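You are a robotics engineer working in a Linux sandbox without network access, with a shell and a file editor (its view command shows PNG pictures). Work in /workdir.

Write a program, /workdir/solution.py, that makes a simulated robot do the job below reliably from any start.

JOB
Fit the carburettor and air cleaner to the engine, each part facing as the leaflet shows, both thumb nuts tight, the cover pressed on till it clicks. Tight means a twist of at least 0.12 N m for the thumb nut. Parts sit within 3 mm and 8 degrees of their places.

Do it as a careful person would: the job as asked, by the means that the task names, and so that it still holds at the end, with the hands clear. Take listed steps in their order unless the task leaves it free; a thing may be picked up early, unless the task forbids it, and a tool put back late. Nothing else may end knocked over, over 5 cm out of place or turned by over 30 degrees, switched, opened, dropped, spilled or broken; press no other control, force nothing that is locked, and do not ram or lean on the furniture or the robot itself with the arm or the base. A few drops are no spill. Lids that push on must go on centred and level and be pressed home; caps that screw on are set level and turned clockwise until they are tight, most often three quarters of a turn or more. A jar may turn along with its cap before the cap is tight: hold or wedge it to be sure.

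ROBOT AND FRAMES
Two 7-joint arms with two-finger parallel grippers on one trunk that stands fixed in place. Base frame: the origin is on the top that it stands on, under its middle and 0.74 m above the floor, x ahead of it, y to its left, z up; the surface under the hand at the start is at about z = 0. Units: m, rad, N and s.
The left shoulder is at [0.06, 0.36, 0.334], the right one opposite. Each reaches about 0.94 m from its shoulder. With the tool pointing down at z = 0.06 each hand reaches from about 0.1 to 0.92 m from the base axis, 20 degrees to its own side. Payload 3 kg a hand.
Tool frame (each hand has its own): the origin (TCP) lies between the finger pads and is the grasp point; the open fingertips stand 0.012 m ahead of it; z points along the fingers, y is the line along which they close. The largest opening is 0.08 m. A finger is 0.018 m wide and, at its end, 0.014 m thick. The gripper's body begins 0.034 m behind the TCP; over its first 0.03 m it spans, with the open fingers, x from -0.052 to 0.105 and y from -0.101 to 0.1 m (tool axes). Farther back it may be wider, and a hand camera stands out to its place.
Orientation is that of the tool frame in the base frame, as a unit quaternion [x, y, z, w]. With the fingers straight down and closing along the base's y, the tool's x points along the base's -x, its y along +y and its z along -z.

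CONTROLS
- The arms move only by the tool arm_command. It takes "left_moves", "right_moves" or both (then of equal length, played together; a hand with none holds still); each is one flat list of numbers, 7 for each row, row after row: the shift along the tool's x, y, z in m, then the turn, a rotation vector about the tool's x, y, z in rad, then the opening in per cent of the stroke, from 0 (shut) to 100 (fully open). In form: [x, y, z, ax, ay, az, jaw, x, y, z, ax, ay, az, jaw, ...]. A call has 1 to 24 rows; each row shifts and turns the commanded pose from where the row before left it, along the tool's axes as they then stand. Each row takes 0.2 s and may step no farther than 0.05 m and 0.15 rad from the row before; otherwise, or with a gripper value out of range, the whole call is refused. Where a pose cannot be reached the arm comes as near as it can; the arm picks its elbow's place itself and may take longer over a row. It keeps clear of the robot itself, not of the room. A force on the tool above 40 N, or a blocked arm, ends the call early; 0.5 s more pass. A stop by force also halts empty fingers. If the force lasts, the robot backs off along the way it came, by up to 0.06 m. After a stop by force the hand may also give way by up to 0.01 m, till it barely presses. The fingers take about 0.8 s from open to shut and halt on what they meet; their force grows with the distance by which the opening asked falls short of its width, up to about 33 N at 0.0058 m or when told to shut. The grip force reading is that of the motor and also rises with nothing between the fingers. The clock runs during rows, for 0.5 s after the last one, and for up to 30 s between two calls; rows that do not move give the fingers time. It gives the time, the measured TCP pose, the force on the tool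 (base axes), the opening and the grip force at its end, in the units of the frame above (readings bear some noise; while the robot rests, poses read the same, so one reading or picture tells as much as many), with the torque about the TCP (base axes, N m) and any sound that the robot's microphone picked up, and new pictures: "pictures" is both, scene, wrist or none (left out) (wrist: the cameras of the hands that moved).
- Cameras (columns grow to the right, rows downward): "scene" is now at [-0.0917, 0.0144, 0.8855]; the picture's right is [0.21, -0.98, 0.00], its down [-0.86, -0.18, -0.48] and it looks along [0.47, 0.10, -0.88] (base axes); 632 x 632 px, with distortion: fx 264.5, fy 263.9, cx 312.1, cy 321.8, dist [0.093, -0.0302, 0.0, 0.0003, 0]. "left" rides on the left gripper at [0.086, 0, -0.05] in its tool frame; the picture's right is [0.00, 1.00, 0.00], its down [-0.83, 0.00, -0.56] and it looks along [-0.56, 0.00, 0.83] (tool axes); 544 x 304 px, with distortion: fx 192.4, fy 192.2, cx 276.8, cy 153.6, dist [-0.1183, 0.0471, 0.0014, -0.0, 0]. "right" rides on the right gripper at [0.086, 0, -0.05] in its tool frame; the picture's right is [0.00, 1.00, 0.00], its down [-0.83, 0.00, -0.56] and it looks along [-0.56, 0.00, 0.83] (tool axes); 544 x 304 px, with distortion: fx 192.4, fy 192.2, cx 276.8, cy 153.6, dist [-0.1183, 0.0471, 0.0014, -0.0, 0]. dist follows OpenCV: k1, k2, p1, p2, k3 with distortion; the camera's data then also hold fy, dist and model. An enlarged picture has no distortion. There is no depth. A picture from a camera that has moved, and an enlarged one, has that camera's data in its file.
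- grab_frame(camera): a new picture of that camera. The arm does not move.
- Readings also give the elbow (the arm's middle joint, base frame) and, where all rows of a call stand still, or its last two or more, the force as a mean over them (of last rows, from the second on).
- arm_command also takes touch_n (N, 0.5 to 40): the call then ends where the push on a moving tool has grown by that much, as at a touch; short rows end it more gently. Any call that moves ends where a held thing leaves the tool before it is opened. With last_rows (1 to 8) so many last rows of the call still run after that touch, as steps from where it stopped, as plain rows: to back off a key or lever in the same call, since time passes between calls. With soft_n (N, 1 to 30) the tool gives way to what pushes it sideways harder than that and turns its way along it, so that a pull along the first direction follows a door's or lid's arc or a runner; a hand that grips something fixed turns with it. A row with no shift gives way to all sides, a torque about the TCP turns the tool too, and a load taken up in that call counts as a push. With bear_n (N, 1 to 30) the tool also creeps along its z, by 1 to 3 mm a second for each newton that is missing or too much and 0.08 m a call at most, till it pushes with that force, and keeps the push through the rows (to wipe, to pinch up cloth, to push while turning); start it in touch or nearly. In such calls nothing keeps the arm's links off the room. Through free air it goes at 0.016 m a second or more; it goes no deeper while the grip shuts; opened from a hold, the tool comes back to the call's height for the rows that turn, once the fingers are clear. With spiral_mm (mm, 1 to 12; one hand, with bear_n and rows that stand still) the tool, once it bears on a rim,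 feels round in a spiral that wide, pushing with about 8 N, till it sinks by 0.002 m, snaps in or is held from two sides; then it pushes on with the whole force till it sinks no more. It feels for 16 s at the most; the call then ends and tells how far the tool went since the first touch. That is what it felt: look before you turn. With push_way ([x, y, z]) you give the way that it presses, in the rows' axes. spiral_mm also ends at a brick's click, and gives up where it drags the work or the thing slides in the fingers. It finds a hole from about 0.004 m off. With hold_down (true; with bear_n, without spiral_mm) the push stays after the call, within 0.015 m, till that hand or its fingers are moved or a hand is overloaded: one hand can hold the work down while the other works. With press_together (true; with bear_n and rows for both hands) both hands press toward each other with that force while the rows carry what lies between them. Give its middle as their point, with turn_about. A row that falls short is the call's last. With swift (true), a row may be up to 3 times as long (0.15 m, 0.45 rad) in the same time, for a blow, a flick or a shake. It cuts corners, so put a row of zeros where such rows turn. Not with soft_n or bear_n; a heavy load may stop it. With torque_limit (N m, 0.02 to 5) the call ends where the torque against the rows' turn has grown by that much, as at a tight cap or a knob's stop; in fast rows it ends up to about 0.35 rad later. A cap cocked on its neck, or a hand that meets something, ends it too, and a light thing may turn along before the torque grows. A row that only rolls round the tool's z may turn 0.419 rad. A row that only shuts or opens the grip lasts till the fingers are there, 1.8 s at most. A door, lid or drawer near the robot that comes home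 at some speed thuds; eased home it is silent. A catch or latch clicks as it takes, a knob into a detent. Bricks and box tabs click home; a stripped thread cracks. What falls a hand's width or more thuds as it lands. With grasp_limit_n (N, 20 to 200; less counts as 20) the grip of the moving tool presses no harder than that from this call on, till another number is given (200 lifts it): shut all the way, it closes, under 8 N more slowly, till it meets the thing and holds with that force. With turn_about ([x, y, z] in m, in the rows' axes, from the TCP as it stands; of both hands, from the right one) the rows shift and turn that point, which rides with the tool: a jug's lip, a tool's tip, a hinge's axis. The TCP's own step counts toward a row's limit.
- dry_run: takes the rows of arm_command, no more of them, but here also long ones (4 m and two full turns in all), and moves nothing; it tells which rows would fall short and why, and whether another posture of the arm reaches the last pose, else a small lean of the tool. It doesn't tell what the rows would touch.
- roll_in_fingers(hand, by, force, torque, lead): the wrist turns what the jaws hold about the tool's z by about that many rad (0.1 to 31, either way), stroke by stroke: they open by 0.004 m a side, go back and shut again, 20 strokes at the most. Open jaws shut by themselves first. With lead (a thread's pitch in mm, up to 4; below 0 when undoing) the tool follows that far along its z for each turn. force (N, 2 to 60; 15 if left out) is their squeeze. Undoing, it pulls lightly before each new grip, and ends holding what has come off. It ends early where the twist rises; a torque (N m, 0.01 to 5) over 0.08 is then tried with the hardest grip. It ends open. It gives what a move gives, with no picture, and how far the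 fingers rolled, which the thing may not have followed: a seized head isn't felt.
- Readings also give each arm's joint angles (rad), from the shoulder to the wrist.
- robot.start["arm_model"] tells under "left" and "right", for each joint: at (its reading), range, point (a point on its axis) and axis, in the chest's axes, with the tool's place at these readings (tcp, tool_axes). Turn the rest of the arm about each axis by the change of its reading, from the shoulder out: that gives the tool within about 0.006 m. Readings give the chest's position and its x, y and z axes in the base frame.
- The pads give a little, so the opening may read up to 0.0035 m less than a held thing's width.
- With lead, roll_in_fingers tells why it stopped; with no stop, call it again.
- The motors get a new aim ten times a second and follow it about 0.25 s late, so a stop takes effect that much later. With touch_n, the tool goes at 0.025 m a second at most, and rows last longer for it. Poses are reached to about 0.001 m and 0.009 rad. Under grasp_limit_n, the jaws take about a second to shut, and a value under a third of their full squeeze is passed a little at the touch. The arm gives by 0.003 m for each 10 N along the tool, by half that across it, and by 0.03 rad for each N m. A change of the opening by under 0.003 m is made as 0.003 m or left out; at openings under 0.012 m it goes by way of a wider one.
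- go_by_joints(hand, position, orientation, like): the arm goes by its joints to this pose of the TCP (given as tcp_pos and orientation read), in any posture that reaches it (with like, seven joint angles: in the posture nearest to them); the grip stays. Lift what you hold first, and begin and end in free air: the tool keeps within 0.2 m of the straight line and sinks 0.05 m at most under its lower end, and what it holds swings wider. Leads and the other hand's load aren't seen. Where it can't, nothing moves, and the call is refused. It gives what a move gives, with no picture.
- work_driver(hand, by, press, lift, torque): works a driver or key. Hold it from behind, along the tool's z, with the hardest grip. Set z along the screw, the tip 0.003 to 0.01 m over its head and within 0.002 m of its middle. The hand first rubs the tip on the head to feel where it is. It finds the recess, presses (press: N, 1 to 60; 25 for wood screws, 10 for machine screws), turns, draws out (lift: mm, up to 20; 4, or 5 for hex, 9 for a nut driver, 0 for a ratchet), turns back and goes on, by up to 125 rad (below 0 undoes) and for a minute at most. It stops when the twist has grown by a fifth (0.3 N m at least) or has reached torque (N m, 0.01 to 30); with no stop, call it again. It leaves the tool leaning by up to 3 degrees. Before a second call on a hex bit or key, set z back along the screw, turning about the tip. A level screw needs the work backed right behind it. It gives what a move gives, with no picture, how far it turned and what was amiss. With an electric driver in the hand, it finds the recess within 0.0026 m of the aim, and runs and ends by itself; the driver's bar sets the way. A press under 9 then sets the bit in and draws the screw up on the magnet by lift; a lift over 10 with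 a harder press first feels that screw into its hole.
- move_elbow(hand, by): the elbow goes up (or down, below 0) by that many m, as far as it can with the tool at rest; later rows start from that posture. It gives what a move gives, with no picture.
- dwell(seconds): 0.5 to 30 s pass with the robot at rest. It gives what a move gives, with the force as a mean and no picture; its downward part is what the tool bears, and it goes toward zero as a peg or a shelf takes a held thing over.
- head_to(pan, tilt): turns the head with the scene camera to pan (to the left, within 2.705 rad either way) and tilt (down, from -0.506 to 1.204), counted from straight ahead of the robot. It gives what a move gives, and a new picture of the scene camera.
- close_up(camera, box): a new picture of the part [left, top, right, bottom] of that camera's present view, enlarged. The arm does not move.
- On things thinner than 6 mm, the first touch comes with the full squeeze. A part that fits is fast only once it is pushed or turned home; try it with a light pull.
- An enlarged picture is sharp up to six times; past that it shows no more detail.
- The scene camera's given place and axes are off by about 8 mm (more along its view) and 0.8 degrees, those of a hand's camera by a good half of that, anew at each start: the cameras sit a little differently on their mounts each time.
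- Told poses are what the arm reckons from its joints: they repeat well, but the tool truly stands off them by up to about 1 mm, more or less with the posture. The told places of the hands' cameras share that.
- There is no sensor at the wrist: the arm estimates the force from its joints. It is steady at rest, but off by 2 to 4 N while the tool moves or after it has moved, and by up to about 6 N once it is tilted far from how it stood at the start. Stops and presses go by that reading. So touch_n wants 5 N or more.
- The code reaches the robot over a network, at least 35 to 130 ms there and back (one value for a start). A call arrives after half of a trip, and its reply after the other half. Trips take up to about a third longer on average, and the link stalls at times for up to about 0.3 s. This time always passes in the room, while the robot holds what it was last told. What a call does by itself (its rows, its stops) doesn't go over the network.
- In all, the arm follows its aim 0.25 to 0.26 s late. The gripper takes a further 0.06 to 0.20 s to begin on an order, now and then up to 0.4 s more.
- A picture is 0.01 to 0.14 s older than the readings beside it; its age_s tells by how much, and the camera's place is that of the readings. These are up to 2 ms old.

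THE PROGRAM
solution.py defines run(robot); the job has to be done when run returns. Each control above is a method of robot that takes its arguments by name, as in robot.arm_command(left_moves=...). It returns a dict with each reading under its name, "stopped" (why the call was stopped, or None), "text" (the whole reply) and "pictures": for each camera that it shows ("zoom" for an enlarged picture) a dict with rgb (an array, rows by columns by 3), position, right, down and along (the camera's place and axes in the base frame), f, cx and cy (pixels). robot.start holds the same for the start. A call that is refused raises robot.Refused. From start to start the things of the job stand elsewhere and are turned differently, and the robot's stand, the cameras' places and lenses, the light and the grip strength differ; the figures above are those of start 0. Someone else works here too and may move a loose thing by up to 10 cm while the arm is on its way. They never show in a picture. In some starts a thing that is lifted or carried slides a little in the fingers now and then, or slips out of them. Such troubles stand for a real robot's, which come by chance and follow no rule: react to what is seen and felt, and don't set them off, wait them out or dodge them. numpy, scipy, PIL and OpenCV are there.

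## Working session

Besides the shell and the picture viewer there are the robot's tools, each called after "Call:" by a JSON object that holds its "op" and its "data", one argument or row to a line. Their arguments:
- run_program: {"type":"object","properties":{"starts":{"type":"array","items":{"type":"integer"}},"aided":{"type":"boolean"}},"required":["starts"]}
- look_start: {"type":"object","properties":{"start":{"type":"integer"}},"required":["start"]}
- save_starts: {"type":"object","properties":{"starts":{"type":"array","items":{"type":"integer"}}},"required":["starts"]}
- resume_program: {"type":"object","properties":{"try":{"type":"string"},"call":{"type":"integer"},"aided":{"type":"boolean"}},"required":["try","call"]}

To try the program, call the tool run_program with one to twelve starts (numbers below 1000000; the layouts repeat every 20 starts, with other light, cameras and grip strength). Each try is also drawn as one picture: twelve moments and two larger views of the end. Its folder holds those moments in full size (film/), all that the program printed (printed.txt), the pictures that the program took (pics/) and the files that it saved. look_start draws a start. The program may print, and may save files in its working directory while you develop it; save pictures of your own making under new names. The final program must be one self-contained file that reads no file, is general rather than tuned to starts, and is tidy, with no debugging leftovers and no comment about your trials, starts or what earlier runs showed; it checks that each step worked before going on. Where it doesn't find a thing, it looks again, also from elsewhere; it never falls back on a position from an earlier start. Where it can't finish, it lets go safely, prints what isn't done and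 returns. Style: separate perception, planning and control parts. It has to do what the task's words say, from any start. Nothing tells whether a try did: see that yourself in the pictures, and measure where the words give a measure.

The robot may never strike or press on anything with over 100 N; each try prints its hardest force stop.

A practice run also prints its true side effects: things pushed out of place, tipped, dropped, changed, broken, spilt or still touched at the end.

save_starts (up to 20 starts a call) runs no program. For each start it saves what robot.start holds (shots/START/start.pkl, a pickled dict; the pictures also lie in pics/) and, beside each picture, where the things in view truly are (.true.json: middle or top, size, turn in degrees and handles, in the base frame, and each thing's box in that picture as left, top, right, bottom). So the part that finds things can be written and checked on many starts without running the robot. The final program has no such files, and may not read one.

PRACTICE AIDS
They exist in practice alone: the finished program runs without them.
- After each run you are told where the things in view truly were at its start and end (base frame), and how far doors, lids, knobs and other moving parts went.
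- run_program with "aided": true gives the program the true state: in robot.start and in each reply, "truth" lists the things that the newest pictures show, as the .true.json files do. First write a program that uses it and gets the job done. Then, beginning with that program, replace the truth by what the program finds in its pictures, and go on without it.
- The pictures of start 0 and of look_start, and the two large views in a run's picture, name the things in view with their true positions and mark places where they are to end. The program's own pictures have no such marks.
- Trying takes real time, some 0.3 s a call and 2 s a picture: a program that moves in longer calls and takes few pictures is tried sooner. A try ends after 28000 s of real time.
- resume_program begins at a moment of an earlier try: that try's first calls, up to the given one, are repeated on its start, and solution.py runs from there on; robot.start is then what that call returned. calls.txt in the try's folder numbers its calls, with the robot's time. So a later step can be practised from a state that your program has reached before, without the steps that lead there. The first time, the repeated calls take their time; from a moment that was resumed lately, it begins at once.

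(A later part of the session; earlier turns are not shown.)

Call:
{"op": "run_program", "data": {
  "starts": [60,61,62,63,64,65,66,67,68,69,70,71],
  "aided": true
}}

```text
start 60: the program ran to its end; ended at 531 s after 433 calls; force stops 0; side effects: none; picture: runs/019_start60/film.png
truly, at the start (base frame, m): intake gasket middle [0.29, 0.325, 0.02], turned -90.0 degrees; baffle plate middle [0.299, 0.515, 0.031], turned -90.0 degrees; intake gasket middle [0.37, 0.325, 0.02], turned -90.0 degrees; new carburettor middle [0.456, 0.409, 0.027], turned 158.0 degrees; filter base middle [0.437, -0.045, 0.017], turned -90.0 degrees; pleated element middle [0.458, -0.244, 0.026], turned -144.0 degrees; pre-filter sleeve middle [0.288, -0.04, 0.025], turned -90.0 degrees; thumb nut middle [0.206, 0.206, 0.008], turned -90.0 degrees; thumb nut middle [0.185, 0.012, 0.009], turned -80.0 degrees; filter cover middle [0.224, -0.217, 0.035], turned 141.0 degrees; intake leaflet middle [0.643, 0.187, 0.133], turned -89.0 degrees; short engine middle [0.375, 0.155, 0.09], turned -90.0 degrees
truly, at the end (base frame, m): intake gasket middle [0.375, 0.15, 0.099], turned 90.0 degrees; new carburettor middle [0.369, 0.152, 0.136], turned -90.0 degrees; filter base middle [0.375, 0.151, 0.16], turned -90.0 degrees; pleated element middle [0.458, -0.244, 0.026], turned -144.0 degrees; pre-filter sleeve middle [0.288, -0.04, 0.025], turned -90.0 degrees; thumb nut middle [0.1, 0.186, 0.008], turned 74.0 degrees; thumb nut middle [0.185, 0.012, 0.009], turned -80.0 degrees; filter cover middle [0.224, -0.217, 0.035], turned 141.0 degrees; short engine middle [0.375, 0.155, 0.09], turned -90.0 degrees; intake kit board middle [0.375, 0.15, 0.01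], turned -90.0 degrees
gasket: (test) let go
thumb nut: (test) let go
thumb nut: (test) let go
thumb nut: the fingers touched something on the way down
thumb nut: the arm fell short
thumb nut: the fingers touched something on the way down
thumb nut: the arm fell short
thumb nut: there is no way to take hold of it
thumb nut: there is no way to take hold of it
thumb nut: there is no way to take hold of it
thumb nut: there is no way to take hold of it
Stopped: too many setbacks with the thumb nut. Not fitted: thumb nut, thumb nut.

start 61: the program ran to its end; ended at 307 s after 268 calls; force stops 0; side effects: none; picture: runs/019_start61/film.png
truly, at the start (base frame, m): intake gasket middle [0.29, 0.225, 0.02], turned -90.0 degrees; baffle plate middle [0.299, 0.415, 0.031], turned -90.0 degrees; intake gasket middle [0.37, 0.225, 0.02], turned -90.0 degrees; new carburettor middle [0.455, 0.32, 0.027], turned -156.0 degrees; filter base middle [0.437, -0.145, 0.017], turned -90.0 degrees; pleated element middle [0.516, -0.302, 0.026], turned -96.0 degrees; pre-filter sleeve middle [0.288, -0.14, 0.025], turned -90.0 degrees; thumb nut middle [0.382, 0.365, 0.019], turned 5.0 degrees; thumb nut middle [0.185, 0.073, 0.009], turned 144.0 degrees; filter cover middle [0.271, -0.307, 0.038], turned -143.0 degrees; intake leaflet middle [0.645, 0.05, 0.133], turned -90.0 degrees; short engine middle [0.375, 0.055, 0.09], turned -90.0 degrees; towel middle [0.338, 0.604, 0.022], its own corners [[0.307, 0.686, 0.003], [0.23, 0.609, 0.008], [0.449, 0.548, 0.003], [0.395, 0.674, 0.021]], 25% lying open; intake kit board middle [0.375, 0.05, 0.01], turned -90.0 degrees
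truly, at the end (base frame, m): baffle plate middle [0.374, 0.05, 0.127], turned -91.0 degrees; intake gasket middle [0.375, 0.05, 0.118], turned -89.0 degrees; new carburettor middle [0.424, 0.23, 0.027], turned -134.0 degrees; filter base middle [0.437, -0.145, 0.017], turned -90.0 degrees; pleated element middle [0.516, -0.302, 0.026], turned -96.0 degrees; pre-filter sleeve middle [0.288, -0.14, 0.025], turned -90.0 degrees; thumb nut middle [0.382, 0.365, 0.019], turned 5.0 degrees; thumb nut middle [0.185, 0.073, 0.009], turned 144.0 degrees; filter cover middle [0.271, -0.307, 0.038], turned -143.0 degrees; short engine middle [0.375, 0.055, 0.09], turned -90.0 degrees; intake kit board middle [0.375, 0.05, 0.01], turned -90.0 degrees; intake leaflet middle [0.645, 0.05, 0.133], turned -90.0 degrees; towel middle [0.338, 0.604, 0.022], its own corners [[0.307, 0.686, 0.003], [0.23, 0.609, 0.008], [0.449, 0.548, 0.003], [0.395, 0.674, 0.021]], 25% lying open
gasket: (test) let go
insulator block: it has shifted in the fingers
baffle plate: (test) let go
gasket: (test) let go
carburettor: (test) let go
carburettor: there is no way to take hold of it
carburettor: there is no way to take hold of it
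carburettor: there is no way to take hold of it
carburettor: there is no way to take hold of it
carburettor: there is no way to take hold of it
carburettor: there is no way to take hold of it
carburettor: there is no way to take hold of it
carburettor: there is no way to take hold of it
carburettor: there is no way to take hold of it
Stopped: too many setbacks with the carburettor. Not fitted: carburettor, filter base, filter element, pre-filter sleeve, filter cover.

start 62: the program ran to its end; ended at 250 s after 181 calls; force stops 0; side effects: none; picture: runs/019_start62/film.png
truly, at the start (base frame, m): intake gasket middle [0.29, 0.225, 0.02], turned -90.0 degrees; insulator block middle [0.217, 0.388, 0.015], turned 115.0 degrees; baffle plate middle [0.299, 0.415, 0.031], turned -90.0 degrees; intake gasket middle [0.37, 0.225, 0.02], turned -90.0 degrees; new carburettor middle [0.428, 0.365, 0.027], turned 95.0 degrees; filter base middle [0.437, -0.145, 0.017], turned -90.0 degrees; pleated element middle [0.462, -0.328, 0.026], turned 109.0 degrees; pre-filter sleeve middle [0.233, -0.131, 0.025], turned 93.0 degrees; thumb nut middle [0.286, 0.106, 0.019], turned -172.0 degrees; thumb nut middle [0.229, -0.039, 0.019], turned -91.0 degrees; filter cover middle [0.254, -0.317, 0.037], turned 65.0 degrees; intake leaflet middle [0.648, 0.048, 0.133], turned -92.0 degrees; short engine middle [0.375, 0.055, 0.09], turned -90.0 degrees; intake kit board middle [0.375, 0.05, 0.01], turned -90.0 degrees
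truly, at the end (base frame, m): intake gasket middle [0.375, 0.049, 0.099], turned -90.0 degrees; insulator block middle [0.217, 0.388, 0.015], turned 115.0 degrees; baffle plate middle [0.299, 0.415, 0.031], turned -90.0 degrees; intake gasket middle [0.37, 0.225, 0.02], turned -90.0 degrees; new carburettor middle [0.428, 0.365, 0.027], turned 95.0 degrees; filter base middle [0.437, -0.145, 0.017], turned -90.0 degrees; pleated element middle [0.462, -0.328, 0.026], turned 109.0 degrees; pre-filter sleeve middle [0.233, -0.131, 0.025], turned 93.0 degrees; thumb nut middle [0.286, 0.106, 0.019], turned -172.0 degrees; thumb nut middle [0.229, -0.039, 0.019], turned -91.0 degrees; filter cover middle [0.254, -0.317, 0.037], turned 65.0 degrees
insulator block: it lies otherwise than it seemed
insulator block: it lies otherwise than it seemed
insulator block: it lies otherwise than it seemed
insulator block: it lies otherwise than it seemed
insulator block: it lies otherwise than it seemed
insulator block: it lies otherwise than it seemed
insulator block: the fingers touched something on the way down
insulator block: the arm fell short
insulator block: the fingers touched something on the way down
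insulator block: the fingers touched something on the way down
While clearing the hand: the arm fell short.
Stopped: too many setbacks with the insulator block. Not fitted: insulator block, baffle plate, gasket, carburettor, filter base, filter element, pre-filter sleeve, filter cover.

start 63: the program ran to its end; ended at 239 s after 221 calls; force stops 0; side effects: none; picture: runs/019_start63/film.png
truly, at the start (base frame, m): intake gasket middle [0.29, 0.225, 0.02], turned -90.0 degrees; insulator block middle [0.195, 0.28, 0.013], turned -2.0 degrees; baffle plate middle [0.299, 0.415, 0.031], turned -90.0 degrees; intake gasket middle [0.37, 0.225, 0.02], turned -90.0 degrees; new carburettor middle [0.421, 0.385, 0.027], turned 103.0 degrees; filter base middle [0.437, -0.145, 0.017], turned -90.0 degrees; pleated element middle [0.466, -0.354, 0.026], turned 103.0 degrees; pre-filter sleeve middle [0.288, -0.14, 0.025], turned -90.0 degrees; thumb nut middle [0.262, 0.11, 0.019], turned -90.0 degrees; thumb nut middle [0.201, -0.115, 0.009], turned -100.0 degrees; filter cover middle [0.295, -0.314, 0.038], turned -165.0 degrees; intake leaflet middle [0.646, 0.049, 0.133], turned -89.0 degrees; short engine middle [0.375, 0.055, 0.09], turned -90.0 degrees; towel middle [0.338, 0.604, 0.022], its own corners [[0.307, 0.686, 0.003], [0.23, 0.609, 0.008], [0.449, 0.548, 0.003], [0.395, 0.674, 0.021]], 25% lying open; intake kit board middle [0.375, 0.05, 0.01], turned -90.0 degrees
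truly, at the end (base frame, m): insulator block middle [0.375, 0.05, 0.108], turned -90.0 degrees; baffle plate middle [0.383, 0.322, 0.022], turned -104.0 degrees; intake gasket middle [0.37, 0.225, 0.02], turned -90.0 degrees; new carburettor middle [0.286, -0.212, 0.027], turned -1.0 degrees; filter base middle [0.437, -0.145, 0.017], turned -90.0 degrees; pleated element middle [0.466, -0.354, 0.026], turned 103.0 degrees; pre-filter sleeve middle [0.287, -0.126, 0.025], turned -91.0 degrees; thumb nut middle [0.262, 0.11, 0.019], turned -90.0 degrees; thumb nut middle [0.201, -0.115, 0.009], turned -100.0 degrees; filter cover middle [0.295, -0.314, 0.038], turned -165.0 degrees; short engine middle [0.375, 0.055, 0.09], turned -90.0 degrees; towel middle [0.338, 0.604, 0.022], its own corners [[0.307, 0.686, 0.003], [0.23, 0.609, 0.008], [0.449, 0.548, 0.003], [0.395, 0.674, 0.021]], 25% lying open; intake kit board middle [0.375, 0.05, 0.01], turned -90.0 degrees; intake leaflet middle [0.646, 0.049, 0.133], turned -89.0 degrees
baffle plate: (test) let go
baffle plate: the carburettor had to be laid out afresh
baffle plate: there is no way to take hold of it
baffle plate: there is no way to take hold of it
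baffle plate: there is no way to take hold of it
baffle plate: there is no way to take hold of it
baffle plate: there is no way to take hold of it
baffle plate: there is no way to take hold of it
baffle plate: there is no way to take hold of it
baffle plate: there is no way to take hold of it
Stopped: too many setbacks with the baffle plate. Not fitted: baffle plate, gasket, carburettor, filter base, thumb nut, thumb nut.

start 64: the program ran to its end; ended at 227 s after 184 calls; force stops 0; side effects: none; picture: runs/019_start64/film.png
truly, at the start (base frame, m): intake gasket middle [0.29, 0.125, 0.02], turned -90.0 degrees; insulator block middle [0.22, 0.259, 0.016], turned -110.0 degrees; baffle plate middle [0.299, 0.315, 0.031], turned -90.0 degrees; intake gasket middle [0.37, 0.125, 0.02], turned -90.0 degrees; new carburettor middle [0.441, 0.238, 0.027], turned 149.0 degrees; filter base middle [0.437, -0.245, 0.017], turned -90.0 degrees; pleated element middle [0.471, -0.375, 0.026], turned 74.0 degrees; pre-filter sleeve middle [0.288, -0.24, 0.025], turned -90.0 degrees; thumb nut middle [0.33, 0.256, 0.019], turned 81.0 degrees; thumb nut middle [0.174, -0.205, 0.009], turned -173.0 degrees; filter cover middle [0.259, -0.398, 0.038], turned -136.0 degrees; intake leaflet middle [0.643, -0.029, 0.133], turned -91.0 degrees; short engine middle [0.375, -0.045, 0.09], turned -90.0 degrees
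truly, at the end (base frame, m): insulator block middle [0.375, -0.05, 0.108], turned -90.0 degrees; baffle plate middle [0.355, 0.312, 0.022], turned -90.0 degrees; intake gasket middle [0.37, 0.125, 0.02], turned -90.0 degrees; new carburettor middle [0.459, 0.176, 0.027], turned -180.0 degrees; filter base middle [0.437, -0.245, 0.017], turned -90.0 degrees; pleated element middle [0.471, -0.375, 0.026], turned 74.0 degrees; pre-filter sleeve middle [0.288, -0.24, 0.025], turned -90.0 degrees; thumb nut middle [0.33, 0.256, 0.019], turned 81.0 degrees; thumb nut middle [0.174, -0.205, 0.009], turned -173.0 degrees; filter cover middle [0.259, -0.398, 0.038], turned -136.0 degrees; towel middle [0.338, 0.504, 0.022], its own corners [[0.307, 0.586, 0.003], [0.23, 0.509, 0.008], [0.449, 0.448, 0.003], [0.395, 0.574, 0.021]], 25% lying open; short engine middle [0.375, -0.045, 0.09], turned -90.0 degrees; intake kit board middle [0.375, -0.05, 0.01], turned -90.0 degrees
insulator block: (test) let go
baffle plate: (test) let go
baffle plate: it lies otherwise than it seemed
baffle plate: the carburettor had to be laid out afresh
baffle plate: there is no way to take hold of it
baffle plate: there is no way to take hold of it
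baffle plate: there is no way to take hold of it
baffle plate: there is no way to take hold of it
baffle plate: there is no way to take hold of it
baffle plate: there is no way to take hold of it
baffle plate: there is no way to take hold of it
Stopped: too many setbacks with the baffle plate. Not fitted: baffle plate, gasket, carburettor, filter base, filter element, pre-filter sleeve, filter cover.

start 65: the program ran to its end; ended at 227 s after 188 calls; force stops 0; side effects: none; picture: runs/019_start65/film.png
truly, at the start (base frame, m): intake gasket middle [0.29, 0.075, 0.02], turned -90.0 degrees; insulator block middle [0.22, 0.06, 0.017], turned -25.0 degrees; baffle plate middle [0.299, 0.265, 0.031], turned -90.0 degrees; intake gasket middle [0.37, 0.075, 0.02], turned -90.0 degrees; new carburettor middle [0.38, 0.163, 0.027], turned 158.0 degrees; filter base middle [0.437, -0.295, 0.017], turned -90.0 degrees; pleated element middle [0.5, -0.462, 0.026], turned -45.0 degrees; pre-filter sleeve middle [0.288, -0.29, 0.025], turned -90.0 degrees; thumb nut middle [0.256, -0.016, 0.019], turned 81.0 degrees; thumb nut middle [0.207, -0.146, 0.009], turned -154.0 degrees; filter cover middle [0.255, -0.476, 0.036], turned 25.0 degrees; intake leaflet middle [0.644, -0.018, 0.133], turned -90.0 degrees; short engine middle [0.375, -0.095, 0.09], turned -90.0 degrees; intake kit board middle [0.375, -0.1, 0.01], turned -90.0 degrees
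truly, at the end (base frame, m): insulator block middle [0.375, -0.1, 0.108], turned -90.0 degrees; baffle plate middle [0.385, 0.204, 0.041], turned -85.0 degrees; intake gasket middle [0.37, 0.075, 0.02], turned -90.0 degrees; new carburettor middle [0.38, 0.163, 0.027], turned 158.0 degrees; filter base middle [0.437, -0.295, 0.017], turned -90.0 degrees; pleated element middle [0.5, -0.462, 0.026], turned -45.0 degrees; pre-filter sleeve middle [0.288, -0.29, 0.025], turned -90.0 degrees; thumb nut middle [0.256, -0.016, 0.019], turned 81.0 degrees; thumb nut middle [0.207, -0.146, 0.009], turned -154.0 degrees; filter cover middle [0.255, -0.476, 0.036], turned 25.0 degrees; intake leaflet middle [0.644, -0.018, 0.133], turned -90.0 degrees; short engine middle [0.375, -0.095, 0.09], turned -90.0 degrees; intake kit board middle [0.375, -0.1, 0.01], turned -90.0 degrees
insulator block: (test) let go
baffle plate: (test) let go
Stopped: the baffle plate is not to be found. Not fitted: baffle plate, gasket, carburettor, filter base, filter element, pre-filter sleeve, filter cover.

start 66: the program ran to its end; ended at 511 s after 434 calls; force stops 0; side effects: none; picture: runs/019_start66/film.png
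truly, at the start (base frame, m): intake gasket middle [0.29, 0.225, 0.02], turned -90.0 degrees; insulator block middle [0.168, 0.203, 0.008], turned 176.0 degrees; baffle plate middle [0.299, 0.415, 0.031], turned -90.0 degrees; intake gasket middle [0.37, 0.225, 0.02], turned -90.0 degrees; new carburettor middle [0.46, 0.392, 0.027], turned -107.0 degrees; filter base middle [0.437, -0.145, 0.017], turned -90.0 degrees; pleated element middle [0.503, -0.282, 0.026], turned 12.0 degrees; pre-filter sleeve middle [0.288, -0.14, 0.025], turned -90.0 degrees; thumb nut middle [0.442, 0.271, 0.019], turned 10.0 degrees; thumb nut middle [0.18, 0.026, 0.009], turned 162.0 degrees; filter cover middle [0.27, -0.319, 0.038], turned -19.0 degrees; intake leaflet middle [0.652, 0.042, 0.133], turned -89.0 degrees; short engine middle [0.375, 0.055, 0.09], turned -90.0 degrees; intake kit board middle [0.375, 0.05, 0.01], turned -90.0 degrees; towel middle [0.338, 0.604, 0.022], its own corners [[0.307, 0.686, 0.003], [0.23, 0.609, 0.008], [0.449, 0.548, 0.003], [0.395, 0.674, 0.021]], 25% lying open
truly, at the end (base frame, m): intake gasket middle [0.375, 0.05, 0.118], turned -91.0 degrees; new carburettor middle [0.368, 0.052, 0.136], turned -91.0 degrees; filter base middle [0.375, 0.05, 0.16], turned -89.0 degrees; pleated element middle [0.503, -0.282, 0.026], turned 12.0 degrees; pre-filter sleeve middle [0.288, -0.14, 0.025], turned -90.0 degrees; thumb nut middle [0.355, 0.196, 0.018], turned -45.0 degrees; thumb nut middle [0.375, 0.028, 0.171], turned 107.0 degrees; filter cover middle [0.27, -0.319, 0.038], turned -19.0 degrees; short engine middle [0.375, 0.055, 0.09], turned -90.0 degrees; intake kit board middle [0.375, 0.05, 0.01], turned -90.0 degrees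; intake leaflet middle [0.652, 0.042, 0.133], turned -89.0 degrees
filter base: it is no longer where it was
filter base: (test) let go
thumb nut: (test) let go
thumb nut: (test) let go
thumb nut: (test) let go
thumb nut: (test) let go
thumb nut: there is no way to take hold of it
thumb nut: there is no way to take hold of it
thumb nut: there is no way to take hold of it
thumb nut: there is no way to take hold of it
thumb nut: there is no way to take hold of it
thumb nut: there is no way to take hold of it
thumb nut: there is no way to take hold of it
thumb nut: there is no way to take hold of it
Stopped: too many setbacks with the thumb nut. Not fitted: thumb nut.

start 67: the program ran to its end; ended at 450 s after 356 calls; force stops 0; side effects: none; picture: runs/019_start67/film.png
truly, at the start (base frame, m): intake gasket middle [0.29, 0.125, 0.02], turned -90.0 degrees; insulator block middle [0.21, 0.156, 0.014], turned 140.0 degrees; baffle plate middle [0.299, 0.315, 0.031], turned -90.0 degrees; intake gasket middle [0.37, 0.125, 0.02], turned -90.0 degrees; new carburettor middle [0.395, 0.346, 0.027], turned 25.0 degrees; filter base middle [0.437, -0.245, 0.017], turned -90.0 degrees; pleated element middle [0.489, -0.398, 0.026], turned 141.0 degrees; pre-filter sleeve middle [0.288, -0.24, 0.025], turned -90.0 degrees; thumb nut middle [0.33, 0.222, 0.019], turned -81.0 degrees; thumb nut middle [0.26, -0.151, 0.019], turned 40.0 degrees; filter cover middle [0.299, -0.407, 0.038], turned 83.0 degrees; intake leaflet middle [0.646, -0.044, 0.133], turned -88.0 degrees
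truly, at the end (base frame, m): baffle plate middle [0.374, -0.05, 0.127], turned -91.0 degrees; new carburettor middle [0.368, -0.048, 0.136], turned -91.0 degrees; filter base middle [0.502, -0.115, 0.017], turned -117.0 degrees; pleated element middle [0.489, -0.398, 0.026], turned 141.0 degrees; pre-filter sleeve middle [0.288, -0.24, 0.025], turned -90.0 degrees; thumb nut middle [0.33, 0.222, 0.019], turned -81.0 degrees; thumb nut middle [0.26, -0.151, 0.019], turned 40.0 degrees; filter cover middle [0.299, -0.407, 0.038], turned 83.0 degrees; short engine middle [0.375, -0.045, 0.09], turned -90.0 degrees; intake leaflet middle [0.651, -0.044, 0.133], turned -87.0 degrees; intake kit board middle [0.375, -0.05, 0.01], turned -90.0 degrees
gasket: (test) let go
insulator block: it is no longer where it was
filter base: (test) let go
filter base: it is no longer where it was
filter base: it is no longer where it was
filter base: it is no longer where it was
Stopped: the filter base is not to be found. Not fitted: filter base, filter element, pre-filter sleeve, filter cover.

start 68: the program ran to its end; ended at 260 s after 202 calls; force stops 0; side effects: none; picture: runs/019_start68/film.png
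truly, at the start (base frame, m): intake gasket middle [0.29, 0.225, 0.02], turned -90.0 degrees; insulator block middle [0.212, 0.394, 0.015], turned 47.0 degrees; baffle plate middle [0.299, 0.415, 0.031], turned -90.0 degrees; intake gasket middle [0.37, 0.225, 0.02], turned -90.0 degrees; new carburettor middle [0.475, 0.379, 0.027], turned 83.0 degrees; filter base middle [0.437, -0.145, 0.017], turned -90.0 degrees; pleated element middle [0.509, -0.349, 0.024], turned 54.0 degrees; pre-filter sleeve middle [0.288, -0.14, 0.025], turned -90.0 degrees; thumb nut middle [0.41, 0.362, 0.019], turned -158.0 degrees; thumb nut middle [0.208, 0.064, 0.009], turned 29.0 degrees; filter cover middle [0.257, -0.322, 0.037], turned 150.0 degrees; intake leaflet middle [0.641, 0.075, 0.133], turned -91.0 degrees; short engine middle [0.375, 0.055, 0.09], turned -90.0 degrees; intake kit board middle [0.375, 0.05, 0.01], turned -90.0 degrees
truly, at the end (base frame, m): intake gasket middle [0.29, 0.225, 0.02], turned -90.0 degrees; insulator block middle [0.375, 0.05, 0.108], turned -90.0 degrees; baffle plate middle [0.505, 0.197, 0.011], turned -67.0 degrees; intake gasket middle [0.375, 0.051, 0.099], turned -90.0 degrees; new carburettor middle [0.475, 0.379, 0.027], turned 83.0 degrees; filter base middle [0.437, -0.145, 0.017], turned -90.0 degrees; pleated element middle [0.509, -0.349, 0.024], turned 54.0 degrees; pre-filter sleeve middle [0.288, -0.14, 0.025], turned -90.0 degrees; thumb nut middle [0.41, 0.362, 0.019], turned -158.0 degrees; thumb nut middle [0.208, 0.064, 0.009], turned 29.0 degrees; filter cover middle [0.256, -0.322, 0.037], turned 150.0 degrees; intake leaflet middle [0.641, 0.075, 0.133], turned -91.0 degrees; short engine middle [0.375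, 0.055, 0.09], turned -90.0 degrees; intake kit board middle [0.375, 0.05, 0.01], turned -90.0 degrees
gasket: (test) let go
baffle plate: (test) let go
baffle plate: it lies otherwise than it seemed
baffle plate: it lies otherwise than it seemed
baffle plate: it lies otherwise than it seemed
baffle plate: it lies otherwise than it seemed
baffle plate: it lies otherwise than it seemed
baffle plate: it lies otherwise than it seemed
baffle plate: it lies otherwise than it seemed
baffle plate: it lies otherwise than it seemed
baffle plate: it lies otherwise than it seemed
Stopped: too many setbacks with the baffle plate. Not fitted: baffle plate, gasket, carburettor, filter base, filter element, pre-filter sleeve, filter cover.

start 69: the program ran to its end; ended at 250 s after 199 calls; force stops 0; side effects: none; picture: runs/019_start69/film.png
truly, at the start (base frame, m): intake gasket middle [0.29, 0.225, 0.02], turned -90.0 degrees; insulator block middle [0.214, 0.257, 0.015], turned -21.0 degrees; baffle plate middle [0.299, 0.415, 0.031], turned -90.0 degrees; intake gasket middle [0.37, 0.225, 0.02], turned -90.0 degrees; new carburettor middle [0.48, 0.317, 0.027], turned 7.0 degrees; filter base middle [0.437, -0.145, 0.017], turned -90.0 degrees; pleated element middle [0.521, -0.345, 0.023], turned -138.0 degrees; pre-filter sleeve middle [0.288, -0.14, 0.025], turned -90.0 degrees; thumb nut middle [0.234, 0.151, 0.019], turned -140.0 degrees; thumb nut middle [0.205, 0.017, 0.009], turned 17.0 degrees; filter cover middle [0.236, -0.322, 0.036], turned -93.0 degrees; intake leaflet middle [0.648, 0.045, 0.133], turned -90.0 degrees; short engine middle [0.375, 0.055, 0.09], turned -90.0 degrees
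truly, at the end (base frame, m): intake gasket middle [0.307, 0.198, 0.018], turned -91.0 degrees; baffle plate middle [0.374, 0.05, 0.127], turned -90.0 degrees; new carburettor middle [0.48, 0.317, 0.027], turned 7.0 degrees; filter base middle [0.437, -0.145, 0.017], turned -90.0 degrees; pleated element middle [0.521, -0.345, 0.023], turned -138.0 degrees; pre-filter sleeve middle [0.288, -0.14, 0.025], turned -90.0 degrees; thumb nut middle [0.234, 0.151, 0.019], turned -140.0 degrees; thumb nut middle [0.205, 0.017, 0.009], turned 17.0 degrees; filter cover middle [0.236, -0.322, 0.036], turned -93.0 degrees; short engine middle [0.375, 0.055, 0.09], turned -90.0 degrees; intake kit board middle [0.375, 0.05, 0.01], turned -90.0 degrees; intake leaflet middle [0.648, 0.045, 0.133], turned -90.0 degrees
insulator block: it lies otherwise than it seemed
insulator block: it lies otherwise than it seemed
gasket: (test) let go
gasket: it lies otherwise than it seemed
gasket: there is no way to take hold of it
gasket: there is no way to take hold of it
gasket: there is no way to take hold of it
gasket: there is no way to take hold of it
gasket: there is no way to take hold of it
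gasket: there is no way to take hold of it
gasket: there is no way to take hold of it
gasket: there is no way to take hold of it
Stopped: too many setbacks with the gasket. Not fitted: gasket, carburettor, filter base, thumb nut, thumb nut.

start 70: the program ran to its end; ended at 585 s after 439 calls; force stops 0; side effects: none; picture: runs/019_start70/film.png
truly, at the start (base frame, m): intake gasket middle [0.29, 0.325, 0.02], turned -90.0 degrees; baffle plate middle [0.299, 0.515, 0.031], turned -90.0 degrees; intake gasket middle [0.37, 0.325, 0.02], turned -90.0 degrees; new carburettor middle [0.444, 0.398, 0.027], turned 71.0 degrees; filter base middle [0.457, -0.045, 0.017], turned 1.0 degrees; pleated element middle [0.457, -0.217, 0.026], turned -147.0 degrees; pre-filter sleeve middle [0.288, -0.04, 0.025], turned -90.0 degrees; thumb nut middle [0.272, 0.252, 0.019], turned -76.0 degrees; thumb nut middle [0.27, 0.16, 0.019], turned -115.0 degrees; filter cover middle [0.195, -0.211, 0.034], turned 136.0 degrees; intake leaflet middle [0.645, 0.227, 0.133], turned -90.0 degrees; short engine middle [0.375, 0.155, 0.09], turned -90.0 degrees; towel middle [0.338, 0.704, 0.022], its own corners [[0.307, 0.786, 0.003], [0.23, 0.709, 0.008], [0.449, 0.648, 0.003], [0.395, 0.774, 0.021]], 25% lying open; intake kit board middle [0.375, 0.15, 0.01], turned -90.0 degrees
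truly, at the end (base frame, m): insulator block middle [0.375, 0.15, 0.107], turned 89.0 degrees; baffle plate middle [0.375, 0.15, 0.127], turned -91.0 degrees; intake gasket middle [0.375, 0.15, 0.099], turned -91.0 degrees; new carburettor middle [0.369, 0.152, 0.136], turned -90.0 degrees; filter base middle [0.191, 0.178, 0.013], turned 104.0 degrees; pleated element middle [0.457, -0.217, 0.026], turned -147.0 degrees; pre-filter sleeve middle [0.288, -0.04, 0.025], turned -90.0 degrees; thumb nut middle [0.272, 0.253, 0.019], turned -76.0 degrees; thumb nut middle [0.269, 0.159, 0.019], turned -117.0 degrees; filter cover middle [0.195, -0.211, 0.034], turned 136.0 degrees; towel middle [0.338, 0.704, 0.022], its own corners [[0.307, 0.786, 0.003], [0.23, 0.709, 0.008], [0.449, 0.648, 0.003], [0.395, 0.774, 0.021]], 25% lying open
gasket: (test) let go
gasket: it lies otherwise than it seemed
insulator block: (test) let go
carburettor: stopped in row 5 (left hand): the held thing left the tool
filter base: stopped (right hand): the held thing left the tool
filter base: it is no longer where it was
filter base: it is no longer where it was
filter base: it is no longer where it was
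filter base: there is no way to take hold of it
filter base: there is no way to take hold of it
filter base: there is no way to take hold of it
filter base: there is no way to take hold of it
filter base: there is no way to take hold of it
filter base: it is no longer where it was
Stopped: too many setbacks with the filter base. Not fitted: filter base, filter element, pre-filter sleeve, filter cover.

start 71: the program ran to its end; ended at 466 s after 388 calls; force stops 1, the hardest at 43 N; side effects: none; picture: runs/019_start71/film.png
truly, at the start (base frame, m): intake gasket middle [0.29, 0.225, 0.02], turned -90.0 degrees; insulator block middle [0.207, 0.229, 0.014], turned -132.0 degrees; baffle plate middle [0.299, 0.415, 0.031], turned -90.0 degrees; intake gasket middle [0.37, 0.225, 0.02], turned -90.0 degrees; new carburettor middle [0.427, 0.33, 0.027], turned -124.0 degrees; filter base middle [0.437, -0.145, 0.017], turned -90.0 degrees; pleated element middle [0.505, -0.339, 0.025], turned -142.0 degrees; pre-filter sleeve middle [0.288, -0.14, 0.025], turned -90.0 degrees; thumb nut middle [0.318, 0.314, 0.019], turned 118.0 degrees; thumb nut middle [0.175, -0.044, 0.009], turned -179.0 degrees; filter cover middle [0.301, -0.329, 0.038], turned -102.0 degrees; intake leaflet middle [0.648, 0.04, 0.133], turned -91.0 degrees; short engine middle [0.375, 0.055, 0.09], turned -90.0 degrees; intake kit board middle [0.375, 0.05, 0.01], turned -90.0 degrees
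truly, at the end (base frame, m): new carburettor middle [0.368, 0.052, 0.136], turned -90.0 degrees; filter base middle [0.375, 0.051, 0.16], turned -89.0 degrees; thumb nut middle [0.318, 0.314, 0.019], turned 118.0 degrees; thumb nut middle [0.175, -0.044, 0.009], turned -179.0 degrees; filter cover middle [0.375, 0.051, 0.185], turned -9.0 degrees; short engine middle [0.375, 0.055, 0.09], turned -90.0 degrees; intake kit board middle [0.375, 0.05, 0.01], turned -90.0 degrees; intake leaflet middle [0.648, 0.04, 0.133], turned -91.0 degrees; towel middle [0.338, 0.604, 0.022], its own corners [[0.307, 0.686, 0.003], [0.23, 0.609, 0.008], [0.449, 0.548, 0.003], [0.395, 0.674, 0.021]], 25% lying open
insulator block: (test) let go
gasket: (test) let go
carburettor: it is no longer where it was
filter element: (test) let go
pre-filter sleeve: (test) let go
filter cover: (test) let go
The carburettor and the air cleaner are fitted.
```

```bash
cd /workdir; cat dev/ev.sh dev/lg.sh dev/vw.py; grep -v "^ *[0-9.]* #" runs/019_start62/log.txt | sed -n '/===== insulator/,$p' | cut -c1-210 | head -50
```

```text
#!/bin/bash
# ev.sh RUN t0 t1 : events only
sed 's/ q \[[^]]*\]//; s/  */ /g; s/\[ /[/g; s/stopped in row/STOP/; s/the force on the tool changed by as much as was asked.*/touch/; s/; the commanded pose.*//; s/true tilt/T/' /workdir/runs/$1/log.txt | awk -v a=${2:-0} -v b=${3:-9999} '($1+0>=a && $1+0<=b)' | grep -E "${G:-PLAN|PRINT|STOP|stopped|heard|REFUSED|DRY|=====| v[0-9]+ }" | grep -v -E "${X:-pick refine|genexpr}" | cut -c1-${W:-170}
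#!/bin/bash
# lg.sh RUN_START [from] [to]  compact log between sim times
sed 's/ q \[[^]]*\]//; s/  */ /g; s/stopped in row/STOP row/; s/the force on the tool changed by as much as was asked.*/touch/; s/true tilt.*//' /workdir/runs/$1/log.txt | awk -v a=${2:-0} -v b=${3:-9999} '($1+0>=a && $1+0<=b) || $1+0==0' | cut -c1-${W:-200}
# vw.py RUN cols idx... : views with their fitted models
exec(open('/workdir/dev/off.py').read())
BY={s.name:s for s in SH.values()}
STEPS=list(LEAFLET)
def load(run):
    STEPS[:]=[s for s in LEAFLET if s.shape is not NUT or '= thumb nut' in open(f'/workdir/runs/{run}/log.txt').read()]
    V=pickle.load(open(f'/workdir/runs/{run}/views.pkl','rb'))
    for d in V: d['rgb']=cv2.imdecode(d['jpg'],1)
    return V
def view(d): return View(d,d['tool'],d['width'],d['mount'],d.get('cast',np.zeros(3,np.float32)))
def panel(d,t,size=400,plain=False):
    v=view(d)
    if d['fits'] and not plain:
        name,pose,sup,col,scr=d['fits'][-1]; im,_=overlay(v,BY[name] if name in BY else assembly(tuple(STEPS[:name])),pose,2,scr); t+=' %s %.2f %.2f'%(name,sup,col)
    else: im=cv2.resize(v.rgb,None,fx=2,fy=2,interpolation=cv2.INTER_CUBIC)
    out=cv2.resize(im,(size,size*9//16),interpolation=cv2.INTER_AREA)
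    return label(out,t+' '+d['tag'])
if __name__=='__main__':
    cols=int(sys.argv[1]); ims=[]
    for a in sys.argv[2:]:
        if '_' in a: V=load(a); run=a.split('start')[1]
        else: ims.append(panel(V[int(a.rstrip('p'))],f'{run}/{a}',min(1600//cols,800),a.endswith('p')))
    tile(ims,cols)
  82.4 ===== insulator block cpu 8.4 real 136
  82.4 PLAN insulator block left angle 90 relpitch 52 tilt 32 cost 3.46 [ 1.6  0.5 -2.2  2.4  0.5  1.7 -0.4]
  94.5    v37 pick track insulator block sup 0.93 col 1.00 [216.9 387.9  14.2] tilt 24.1 yaw -64.6 ERR [-0.1 -0.1 -0.8] true tilt 24 yaw 115.0
  97.7    v38 pick track insulator block sup 0.92 col 1.00 [215.7 387.6  14.5] tilt 8.4 yaw -63.7 ERR [-1.3 -0.4 -0.5] true tilt 24 yaw 115.0
  97.7 PRINT insulator block: it lies otherwise than it seemed
 101.3 PLAN insulator block left angle 90 relpitch 32 tilt 28 cost 3.04 [ 1.6  0.7 -2.1  2.4  0.6  1.7 -0.5]
 103.0 PLAN insulator block left angle 90 relpitch 42 tilt 38 cost 3.16 [-0.2 -0.2 -0.2  2.4  0.1  1.6  0. ]
 109.2    v39 pick track insulator block sup 0.93 col 1.00 [217.1 388.1  14.3] tilt 23.7 yaw -64.8 ERR [ 0.1  0.1 -0.7] true tilt 24 yaw 115.0
 109.2 PRINT insulator block: it lies otherwise than it seemed
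 112.8 PLAN insulator block left angle 90 relpitch 52 tilt 32 cost 3.37 [ 1.6  0.5 -2.1  2.4  0.5  1.7 -0.4]
 119.4    v40 pick track insulator block sup 0.92 col 1.00 [216.9 387.8  14.3] tilt 24.3 yaw -64.7 ERR [-0.1 -0.2 -0.7] true tilt 24 yaw 115.0
 122.6    v41 pick track insulator block sup 0.95 col 1.00 [215.9 387.5  14.8] tilt 14.8 yaw -65.5 ERR [-1.1 -0.5 -0.2] true tilt 24 yaw 115.0
 122.6 PRINT insulator block: it lies otherwise than it seemed
 126.1 PLAN insulator block left angle 27 relpitch 52 tilt 37 cost 3.14 [-0.8 -0.5  0.9  2.4 -0.   1.5 -0.7]
 134.4    v42 pick track insulator block sup 0.89 col 1.00 [216.2 388.5  14.1] tilt 23.9 yaw -64.6 ERR [-0.8  0.5 -0.9] true tilt 24 yaw 115.0
 134.4 PRINT insulator block: it lies otherwise than it seemed
 137.8 PLAN insulator block left angle 77 relpitch 52 tilt 30 cost 3.58 [ 1.7  0.6 -2.1  2.4  0.4  1.6 -0.5]
 146.2    v43 pick track insulator block sup 0.91 col 1.00 [216.8 387.9  14.9] tilt 23.6 yaw -64.9 ERR [-0.2 -0.1 -0.1] true tilt 24 yaw 115.0
 149.2    v44 pick track insulator block sup 0.95 col 1.00 [215.6 387.4  14.6] tilt 8.7 yaw -63.8 ERR [-1.4 -0.6 -0.4] true tilt 24 yaw 115.0
 149.2 PRINT insulator block: it lies otherwise than it seemed
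 152.8 PLAN insulator block left angle 90 relpitch 32 tilt 29 cost 3.07 [ 1.6  0.7 -2.1  2.4  0.5  1.7 -0.5]
 154.6 PLAN insulator block left angle 90 relpitch 42 tilt 38 cost 3.18 [-0.2 -0.2 -0.2  2.4  0.1  1.6  0. ]
 160.9    v45 pick track insulator block sup 0.86 col 1.00 [216.7 388.1  14.1] tilt 23.4 yaw -65.0 ERR [-0.3  0.1 -0.9] true tilt 24 yaw 115.0
 160.9 PRINT insulator block: it lies otherwise than it seemed
 164.3 PLAN insulator block left angle 90 relpitch 52 tilt 32 cost 3.32 [ 1.7  0.5 -2.1  2.4  0.5  1.7 -0.4]
 170.9    v46 pick track insulator block sup 0.93 col 1.00 [216.9 388.1  14.4] tilt 23.7 yaw -64.9 ERR [-0.1  0.1 -0.6] true tilt 24 yaw 115.0
 174.0    v47 pick track insulator block sup 0.90 col 1.00 [217.  388.3  15.6] tilt 26.2 yaw -64.8 ERR [-0.   0.3  0.6] true tilt 24 yaw 115.0
 174.0    v47 pick refine insulator block sup 0.86 col 1.00 [216.9 388.3  15.6] tilt 26.2 yaw -64.8 ERR [-0.1  0.3  0.6] true tilt 24 yaw 115.0
 174.0    v47 pick settle insulator block sup 0.86 col 1.00 [216.9 388.3  15.6] tilt 26.2 yaw -64.8 ERR [-0.1  0.3  0.6] true tilt 24 yaw 115.0
 176.2 PRINT insulator block: the fingers touched something on the way down
 177.6 PRINT insulator block: the arm fell short
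 188.7    v49 seek identify filter base sup 0.86 col 0.98 [ 437.2 -143.7   16.7] tilt 0.0 yaw 90.3 ERR [ 0.2  1.3 -0.3] true tilt 0 yaw -90.0
 188.7    v50 seek identify filter cover sup 0.93 col 0.94 [ 255.1 -316.4   37.3] tilt 8.4 yaw 6.2 ERR [1.1 0.6 0.3] true tilt 9 yaw 65.0
 188.7    v51 seek identify pre-filter sleeve sup 0.97 col 1.00 [ 232.9 -130.3   23.1] tilt 0.0 yaw -0.8 ERR [-0.1  0.7 -1.9] true tilt 0 yaw 93.0
 188.7    v52 seek identify filter element sup 0.97 col 1.00 [ 463.7 -327.2   23.9] tilt 0.0 yaw -0.4 ERR [ 1.7  0.8 -2.1] true tilt 0 yaw 109.0
 188.7    v53 seek identify baffle plate sup 0.02 col 0.64 [ 602.5 -398.    21.9] tilt 0.0 yaw -11.1 ERR [ 303.5 -813.     2.1] true tilt 0 yaw -90.0
 188.7    v54 seek identify carburettor sup 1.00 col 0.24 [ 593.  -381.2   31.4] tilt 0.0 yaw 155.2 ERR [ 169.9 -740.2    4.4] true tilt 0 yaw 95.0
 196.5    v56 seek identify baffle plate sup 1.00 col 0.98 [300.1 415.8  19.1] tilt 0.0 yaw -89.8 ERR [ 1.1  0.8 -0.7] true tilt 0 yaw -90.0
 196.5    v57 seek identify insulator block sup 0.93 col 1.00 [217.4 388.6  16.7] tilt 24.2 yaw 115.1 ERR [0.4 0.6 1.7] true tilt 24 yaw 115.0
 196.5    v58 seek identify gasket sup 1.00 col 0.97 [371.3 225.4  15.8] tilt 0.0 yaw 90.2 ERR [ 1.3  0.4 -4.2] true tilt 0 yaw -90.0
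 196.5 PLAN insulator block left angle 90 relpitch 52 tilt 33 cost 3.38 [ 1.6  0.5 -2.2  2.4  0.5  1.7 -0.4]
 204.5    v59 pick track insulator block sup 0.94 col 1.00 [217.1 388.   14.3] tilt 24.3 yaw 115.1 ERR [ 0.1  0.  -0.7] true tilt 24 yaw 115.0
 207.7    v60 pick track insulator block sup 0.92 col 1.00 [217.3 388.2  14.8] tilt 23.3 yaw 116.2 ERR [ 0.3  0.2 -0.2] true tilt 24 yaw 115.0
 207.7    v60 pick refine insulator block sup 0.86 col 1.00 [217.2 388.   14.9] tilt 23.4 yaw 115.6 ERR [ 0.2  0.  -0.1] true tilt 24 yaw 115.0
 207.7    v60 pick settle insulator block sup 0.86 col 1.00 [217.2 388.   14.9] tilt 23.4 yaw 115.6 ERR [ 0.2  0.  -0.1] true tilt 24 yaw 115.0
 210.3 PRINT insulator block: the fingers touched something on the way down
 221.7    v62 seek identify filter base sup 0.86 col 0.98 [ 436.3 -144.2   16.4] tilt 0.0 yaw 90.3 ERR [-0.7  0.8 -0.6] true tilt 0 yaw -90.0
 221.7    v63 seek identify filter cover sup 0.94 col 0.94 [ 254.3 -317.1   37.6] tilt 8.3 yaw 5.2 ERR [ 0.3 -0.1  0.6] true tilt 9 yaw 65.0
 221.7    v64 seek identify pre-filter sleeve sup 0.97 col 1.00 [ 231.9 -131.    23.6] tilt 0.0 yaw -0.7 ERR [-1.1 -0.  -1.4] true tilt 0 yaw 93.0
 221.7    v65 seek identify filter element sup 0.98 col 1.00 [ 463.  -327.6   23.6] tilt 0.0 yaw -0.1 ERR [ 1.   0.4 -2.4] true tilt 0 yaw 109.0
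```

```bash
cd /workdir && W=230 dev/lg.sh 019_start62 164 180; W=230 dev/lg.sh 019_start62 204 212; python3 dev/vw.py 3 019_start62 37 38 41 47 54 60
```

```text
 164.3 #116 l arm 13 p [376.6 454.7 299.4] F [-3.2 -0.7 1.7] w 77.0 g 0 
 164.3 PLAN insulator block left angle 90 relpitch 52 tilt 32 cost 3.32 [ 1.7 0.5 -2.1 2.4 0.5 1.7 -0.4]
 168.8 #117 l go_ 0 p [375.6 456.2 300.4] F [-3.6 -0.4 1.2] w 77.0 g 0 
 170.9 #119 l arm 7 p [250.3 417.5 92.3] F [-1.9 0.7 4.3] w 77.0 g 0 
 170.9 v46 pick track insulator block sup 0.93 col 1.00 [216.9 388.1 14.4] tilt 23.7 yaw -64.9 ERR [-0.1 0.1 -0.6] 
 174.0 #121 l arm 11 {'touch_n': 11.0} p [228.5 399.7 45.5] F [ 0.1 -0.4 4.1] w 77.0 g 0 
 174.0 v47 pick track insulator block sup 0.90 col 1.00 [217. 388.3 15.6] tilt 26.2 yaw -64.8 ERR [-0. 0.3 0.6] 
 174.0 v47 pick refine insulator block sup 0.86 col 1.00 [216.9 388.3 15.6] tilt 26.2 yaw -64.8 ERR [-0.1 0.3 0.6] 
 174.0 v47 pick settle insulator block sup 0.86 col 1.00 [216.9 388.3 15.6] tilt 26.2 yaw -64.8 ERR [-0.1 0.3 0.6] 
 175.0 #123 l arm 1 p [225.7 398.4 44.6] F [-1.6 -0.4 3.2] w 77.0 g 0 
 176.2 #124 l arm 4 {'touch_n': 7.0} p [221.6 394.3 34.4] F [-2.3 -0.2 3.4] w 77.0 g 0 left hand out of reach, approached as far as the arm can: row 3 (row 3: the arm would meet the robot's body; short by 0.004 m and 0.0 rad)
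 176.2 PRINT insulator block: the fingers touched something on the way down
 177.6 #125 l arm 4 p [253.4 421.2 100.5] F [-2.4 -1. 2.2] w 77.0 g 0 
 177.6 PRINT insulator block: the arm fell short
 204.5 #144 l arm 7 p [250.2 421.9 94. ] F [-2.2 -1.2 2.4] w 77.0 g 0 
 204.5 v59 pick track insulator block sup 0.94 col 1.00 [217.1 388. 14.3] tilt 24.3 yaw 115.1 ERR [ 0.1 0. -0.7] 
 207.7 #146 l arm 12 {'touch_n': 11.0} p [229.1 399.6 45.8] F [-2. -0.6 2.9] w 77.0 g 0 
 207.7 v60 pick track insulator block sup 0.92 col 1.00 [217.3 388.2 14.8] tilt 23.3 yaw 116.2 ERR [ 0.3 0.2 -0.2] 
 207.7 v60 pick refine insulator block sup 0.86 col 1.00 [217.2 388. 14.9] tilt 23.4 yaw 115.6 ERR [ 0.2 0. -0.1] 
 207.7 v60 pick settle insulator block sup 0.86 col 1.00 [217.2 388. 14.9] tilt 23.4 yaw 115.6 ERR [ 0.2 0. -0.1] 
 208.9 #148 l arm 2 p [226.9 397.1 40.3] F [-1.3 0.6 3.6] w 77.0 g 0 
 210.3 #149 l arm 4 {'touch_n': 7.0} p [220.8 391.9 26.5] F [-0.7 0.7 3.1] w 77.0 g 0 left hand out of reach, approached as far as the arm can: row 4 (row 4: the arm would meet the robot's body; short by 0.003 m and 0.0 rad)
 210.3 PRINT insulator block: the fingers touched something on the way down
 211.9 #150 l arm 5 p [251.9 422.5 97. ] F [-2. -2.2 1.6] w 77.0 g 0 Traceback (most recent call last):
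  File "/workdir/dev/vw.py", line 22, in <module>
    else: ims.append(panel(V[int(a.rstrip('p'))],f'{run}/{a}',min(1600//cols,800),a.endswith('p')))
                     ~~~~~^^^^^^^^^^^^^^^^^^^^^^^^^^^^^^^^^^^^^^^^^^^^^^^^^^^^^^^^^^^^^^^^^^^^^^^^
  File "/workdir/dev/vw.py", line 14, in panel
    name,pose,sup,col,scr=d['fits'][-1]; im,_=overlay(v,BY[name] if name in BY else assembly(tuple(STEPS[:name])),pose,2,scr); t+=' %s %.2f %.2f'%(name,sup,col)
                                              ~~~~~~~^^^^^^^^^^^^^^^^^^^^^^^^^^^^^^^^^^^^^^^^^^^^^^^^^^^^^^^^^^^^^^^^^^^^^^^^
  File "<string>", line 9, in overlay
  File "<string>", line 541, in nearest_edges
  File "<string>", line 541, in <genexpr>
  File "<string>", line 485, in sample
ValueError: cannot reshape array of size 0 into shape (0,newaxis,2)
```

View /workdir/pics/a.png

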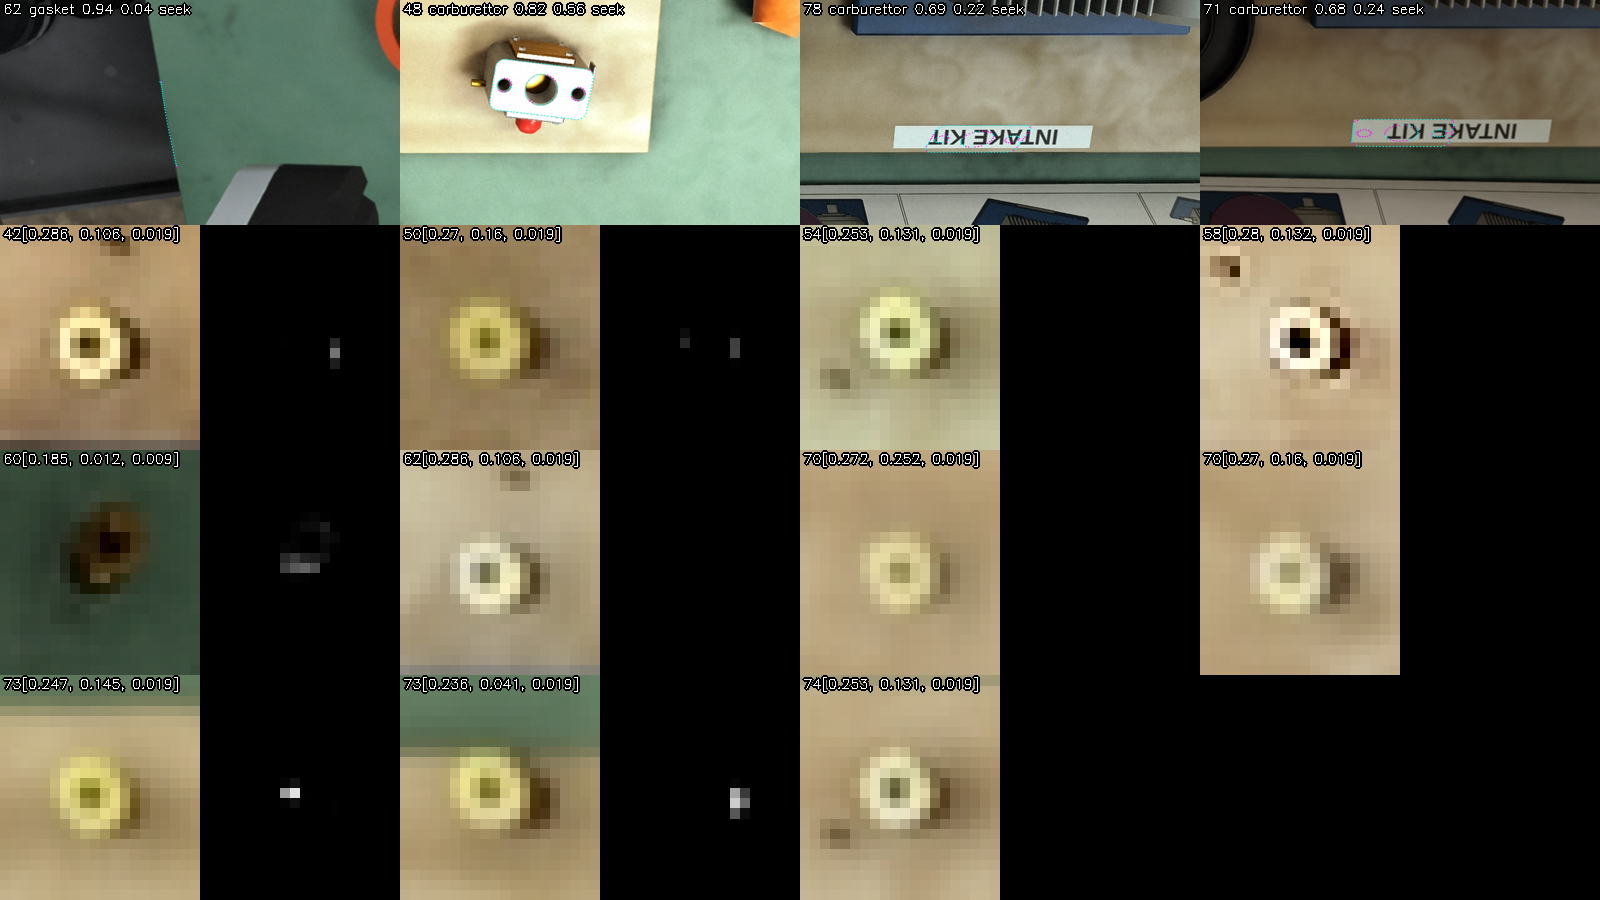

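```bash
cd /workdir && python3 dev/vw.py 3 019_start62 37 38 41 47 54p 60
```

```text
(no output)
```

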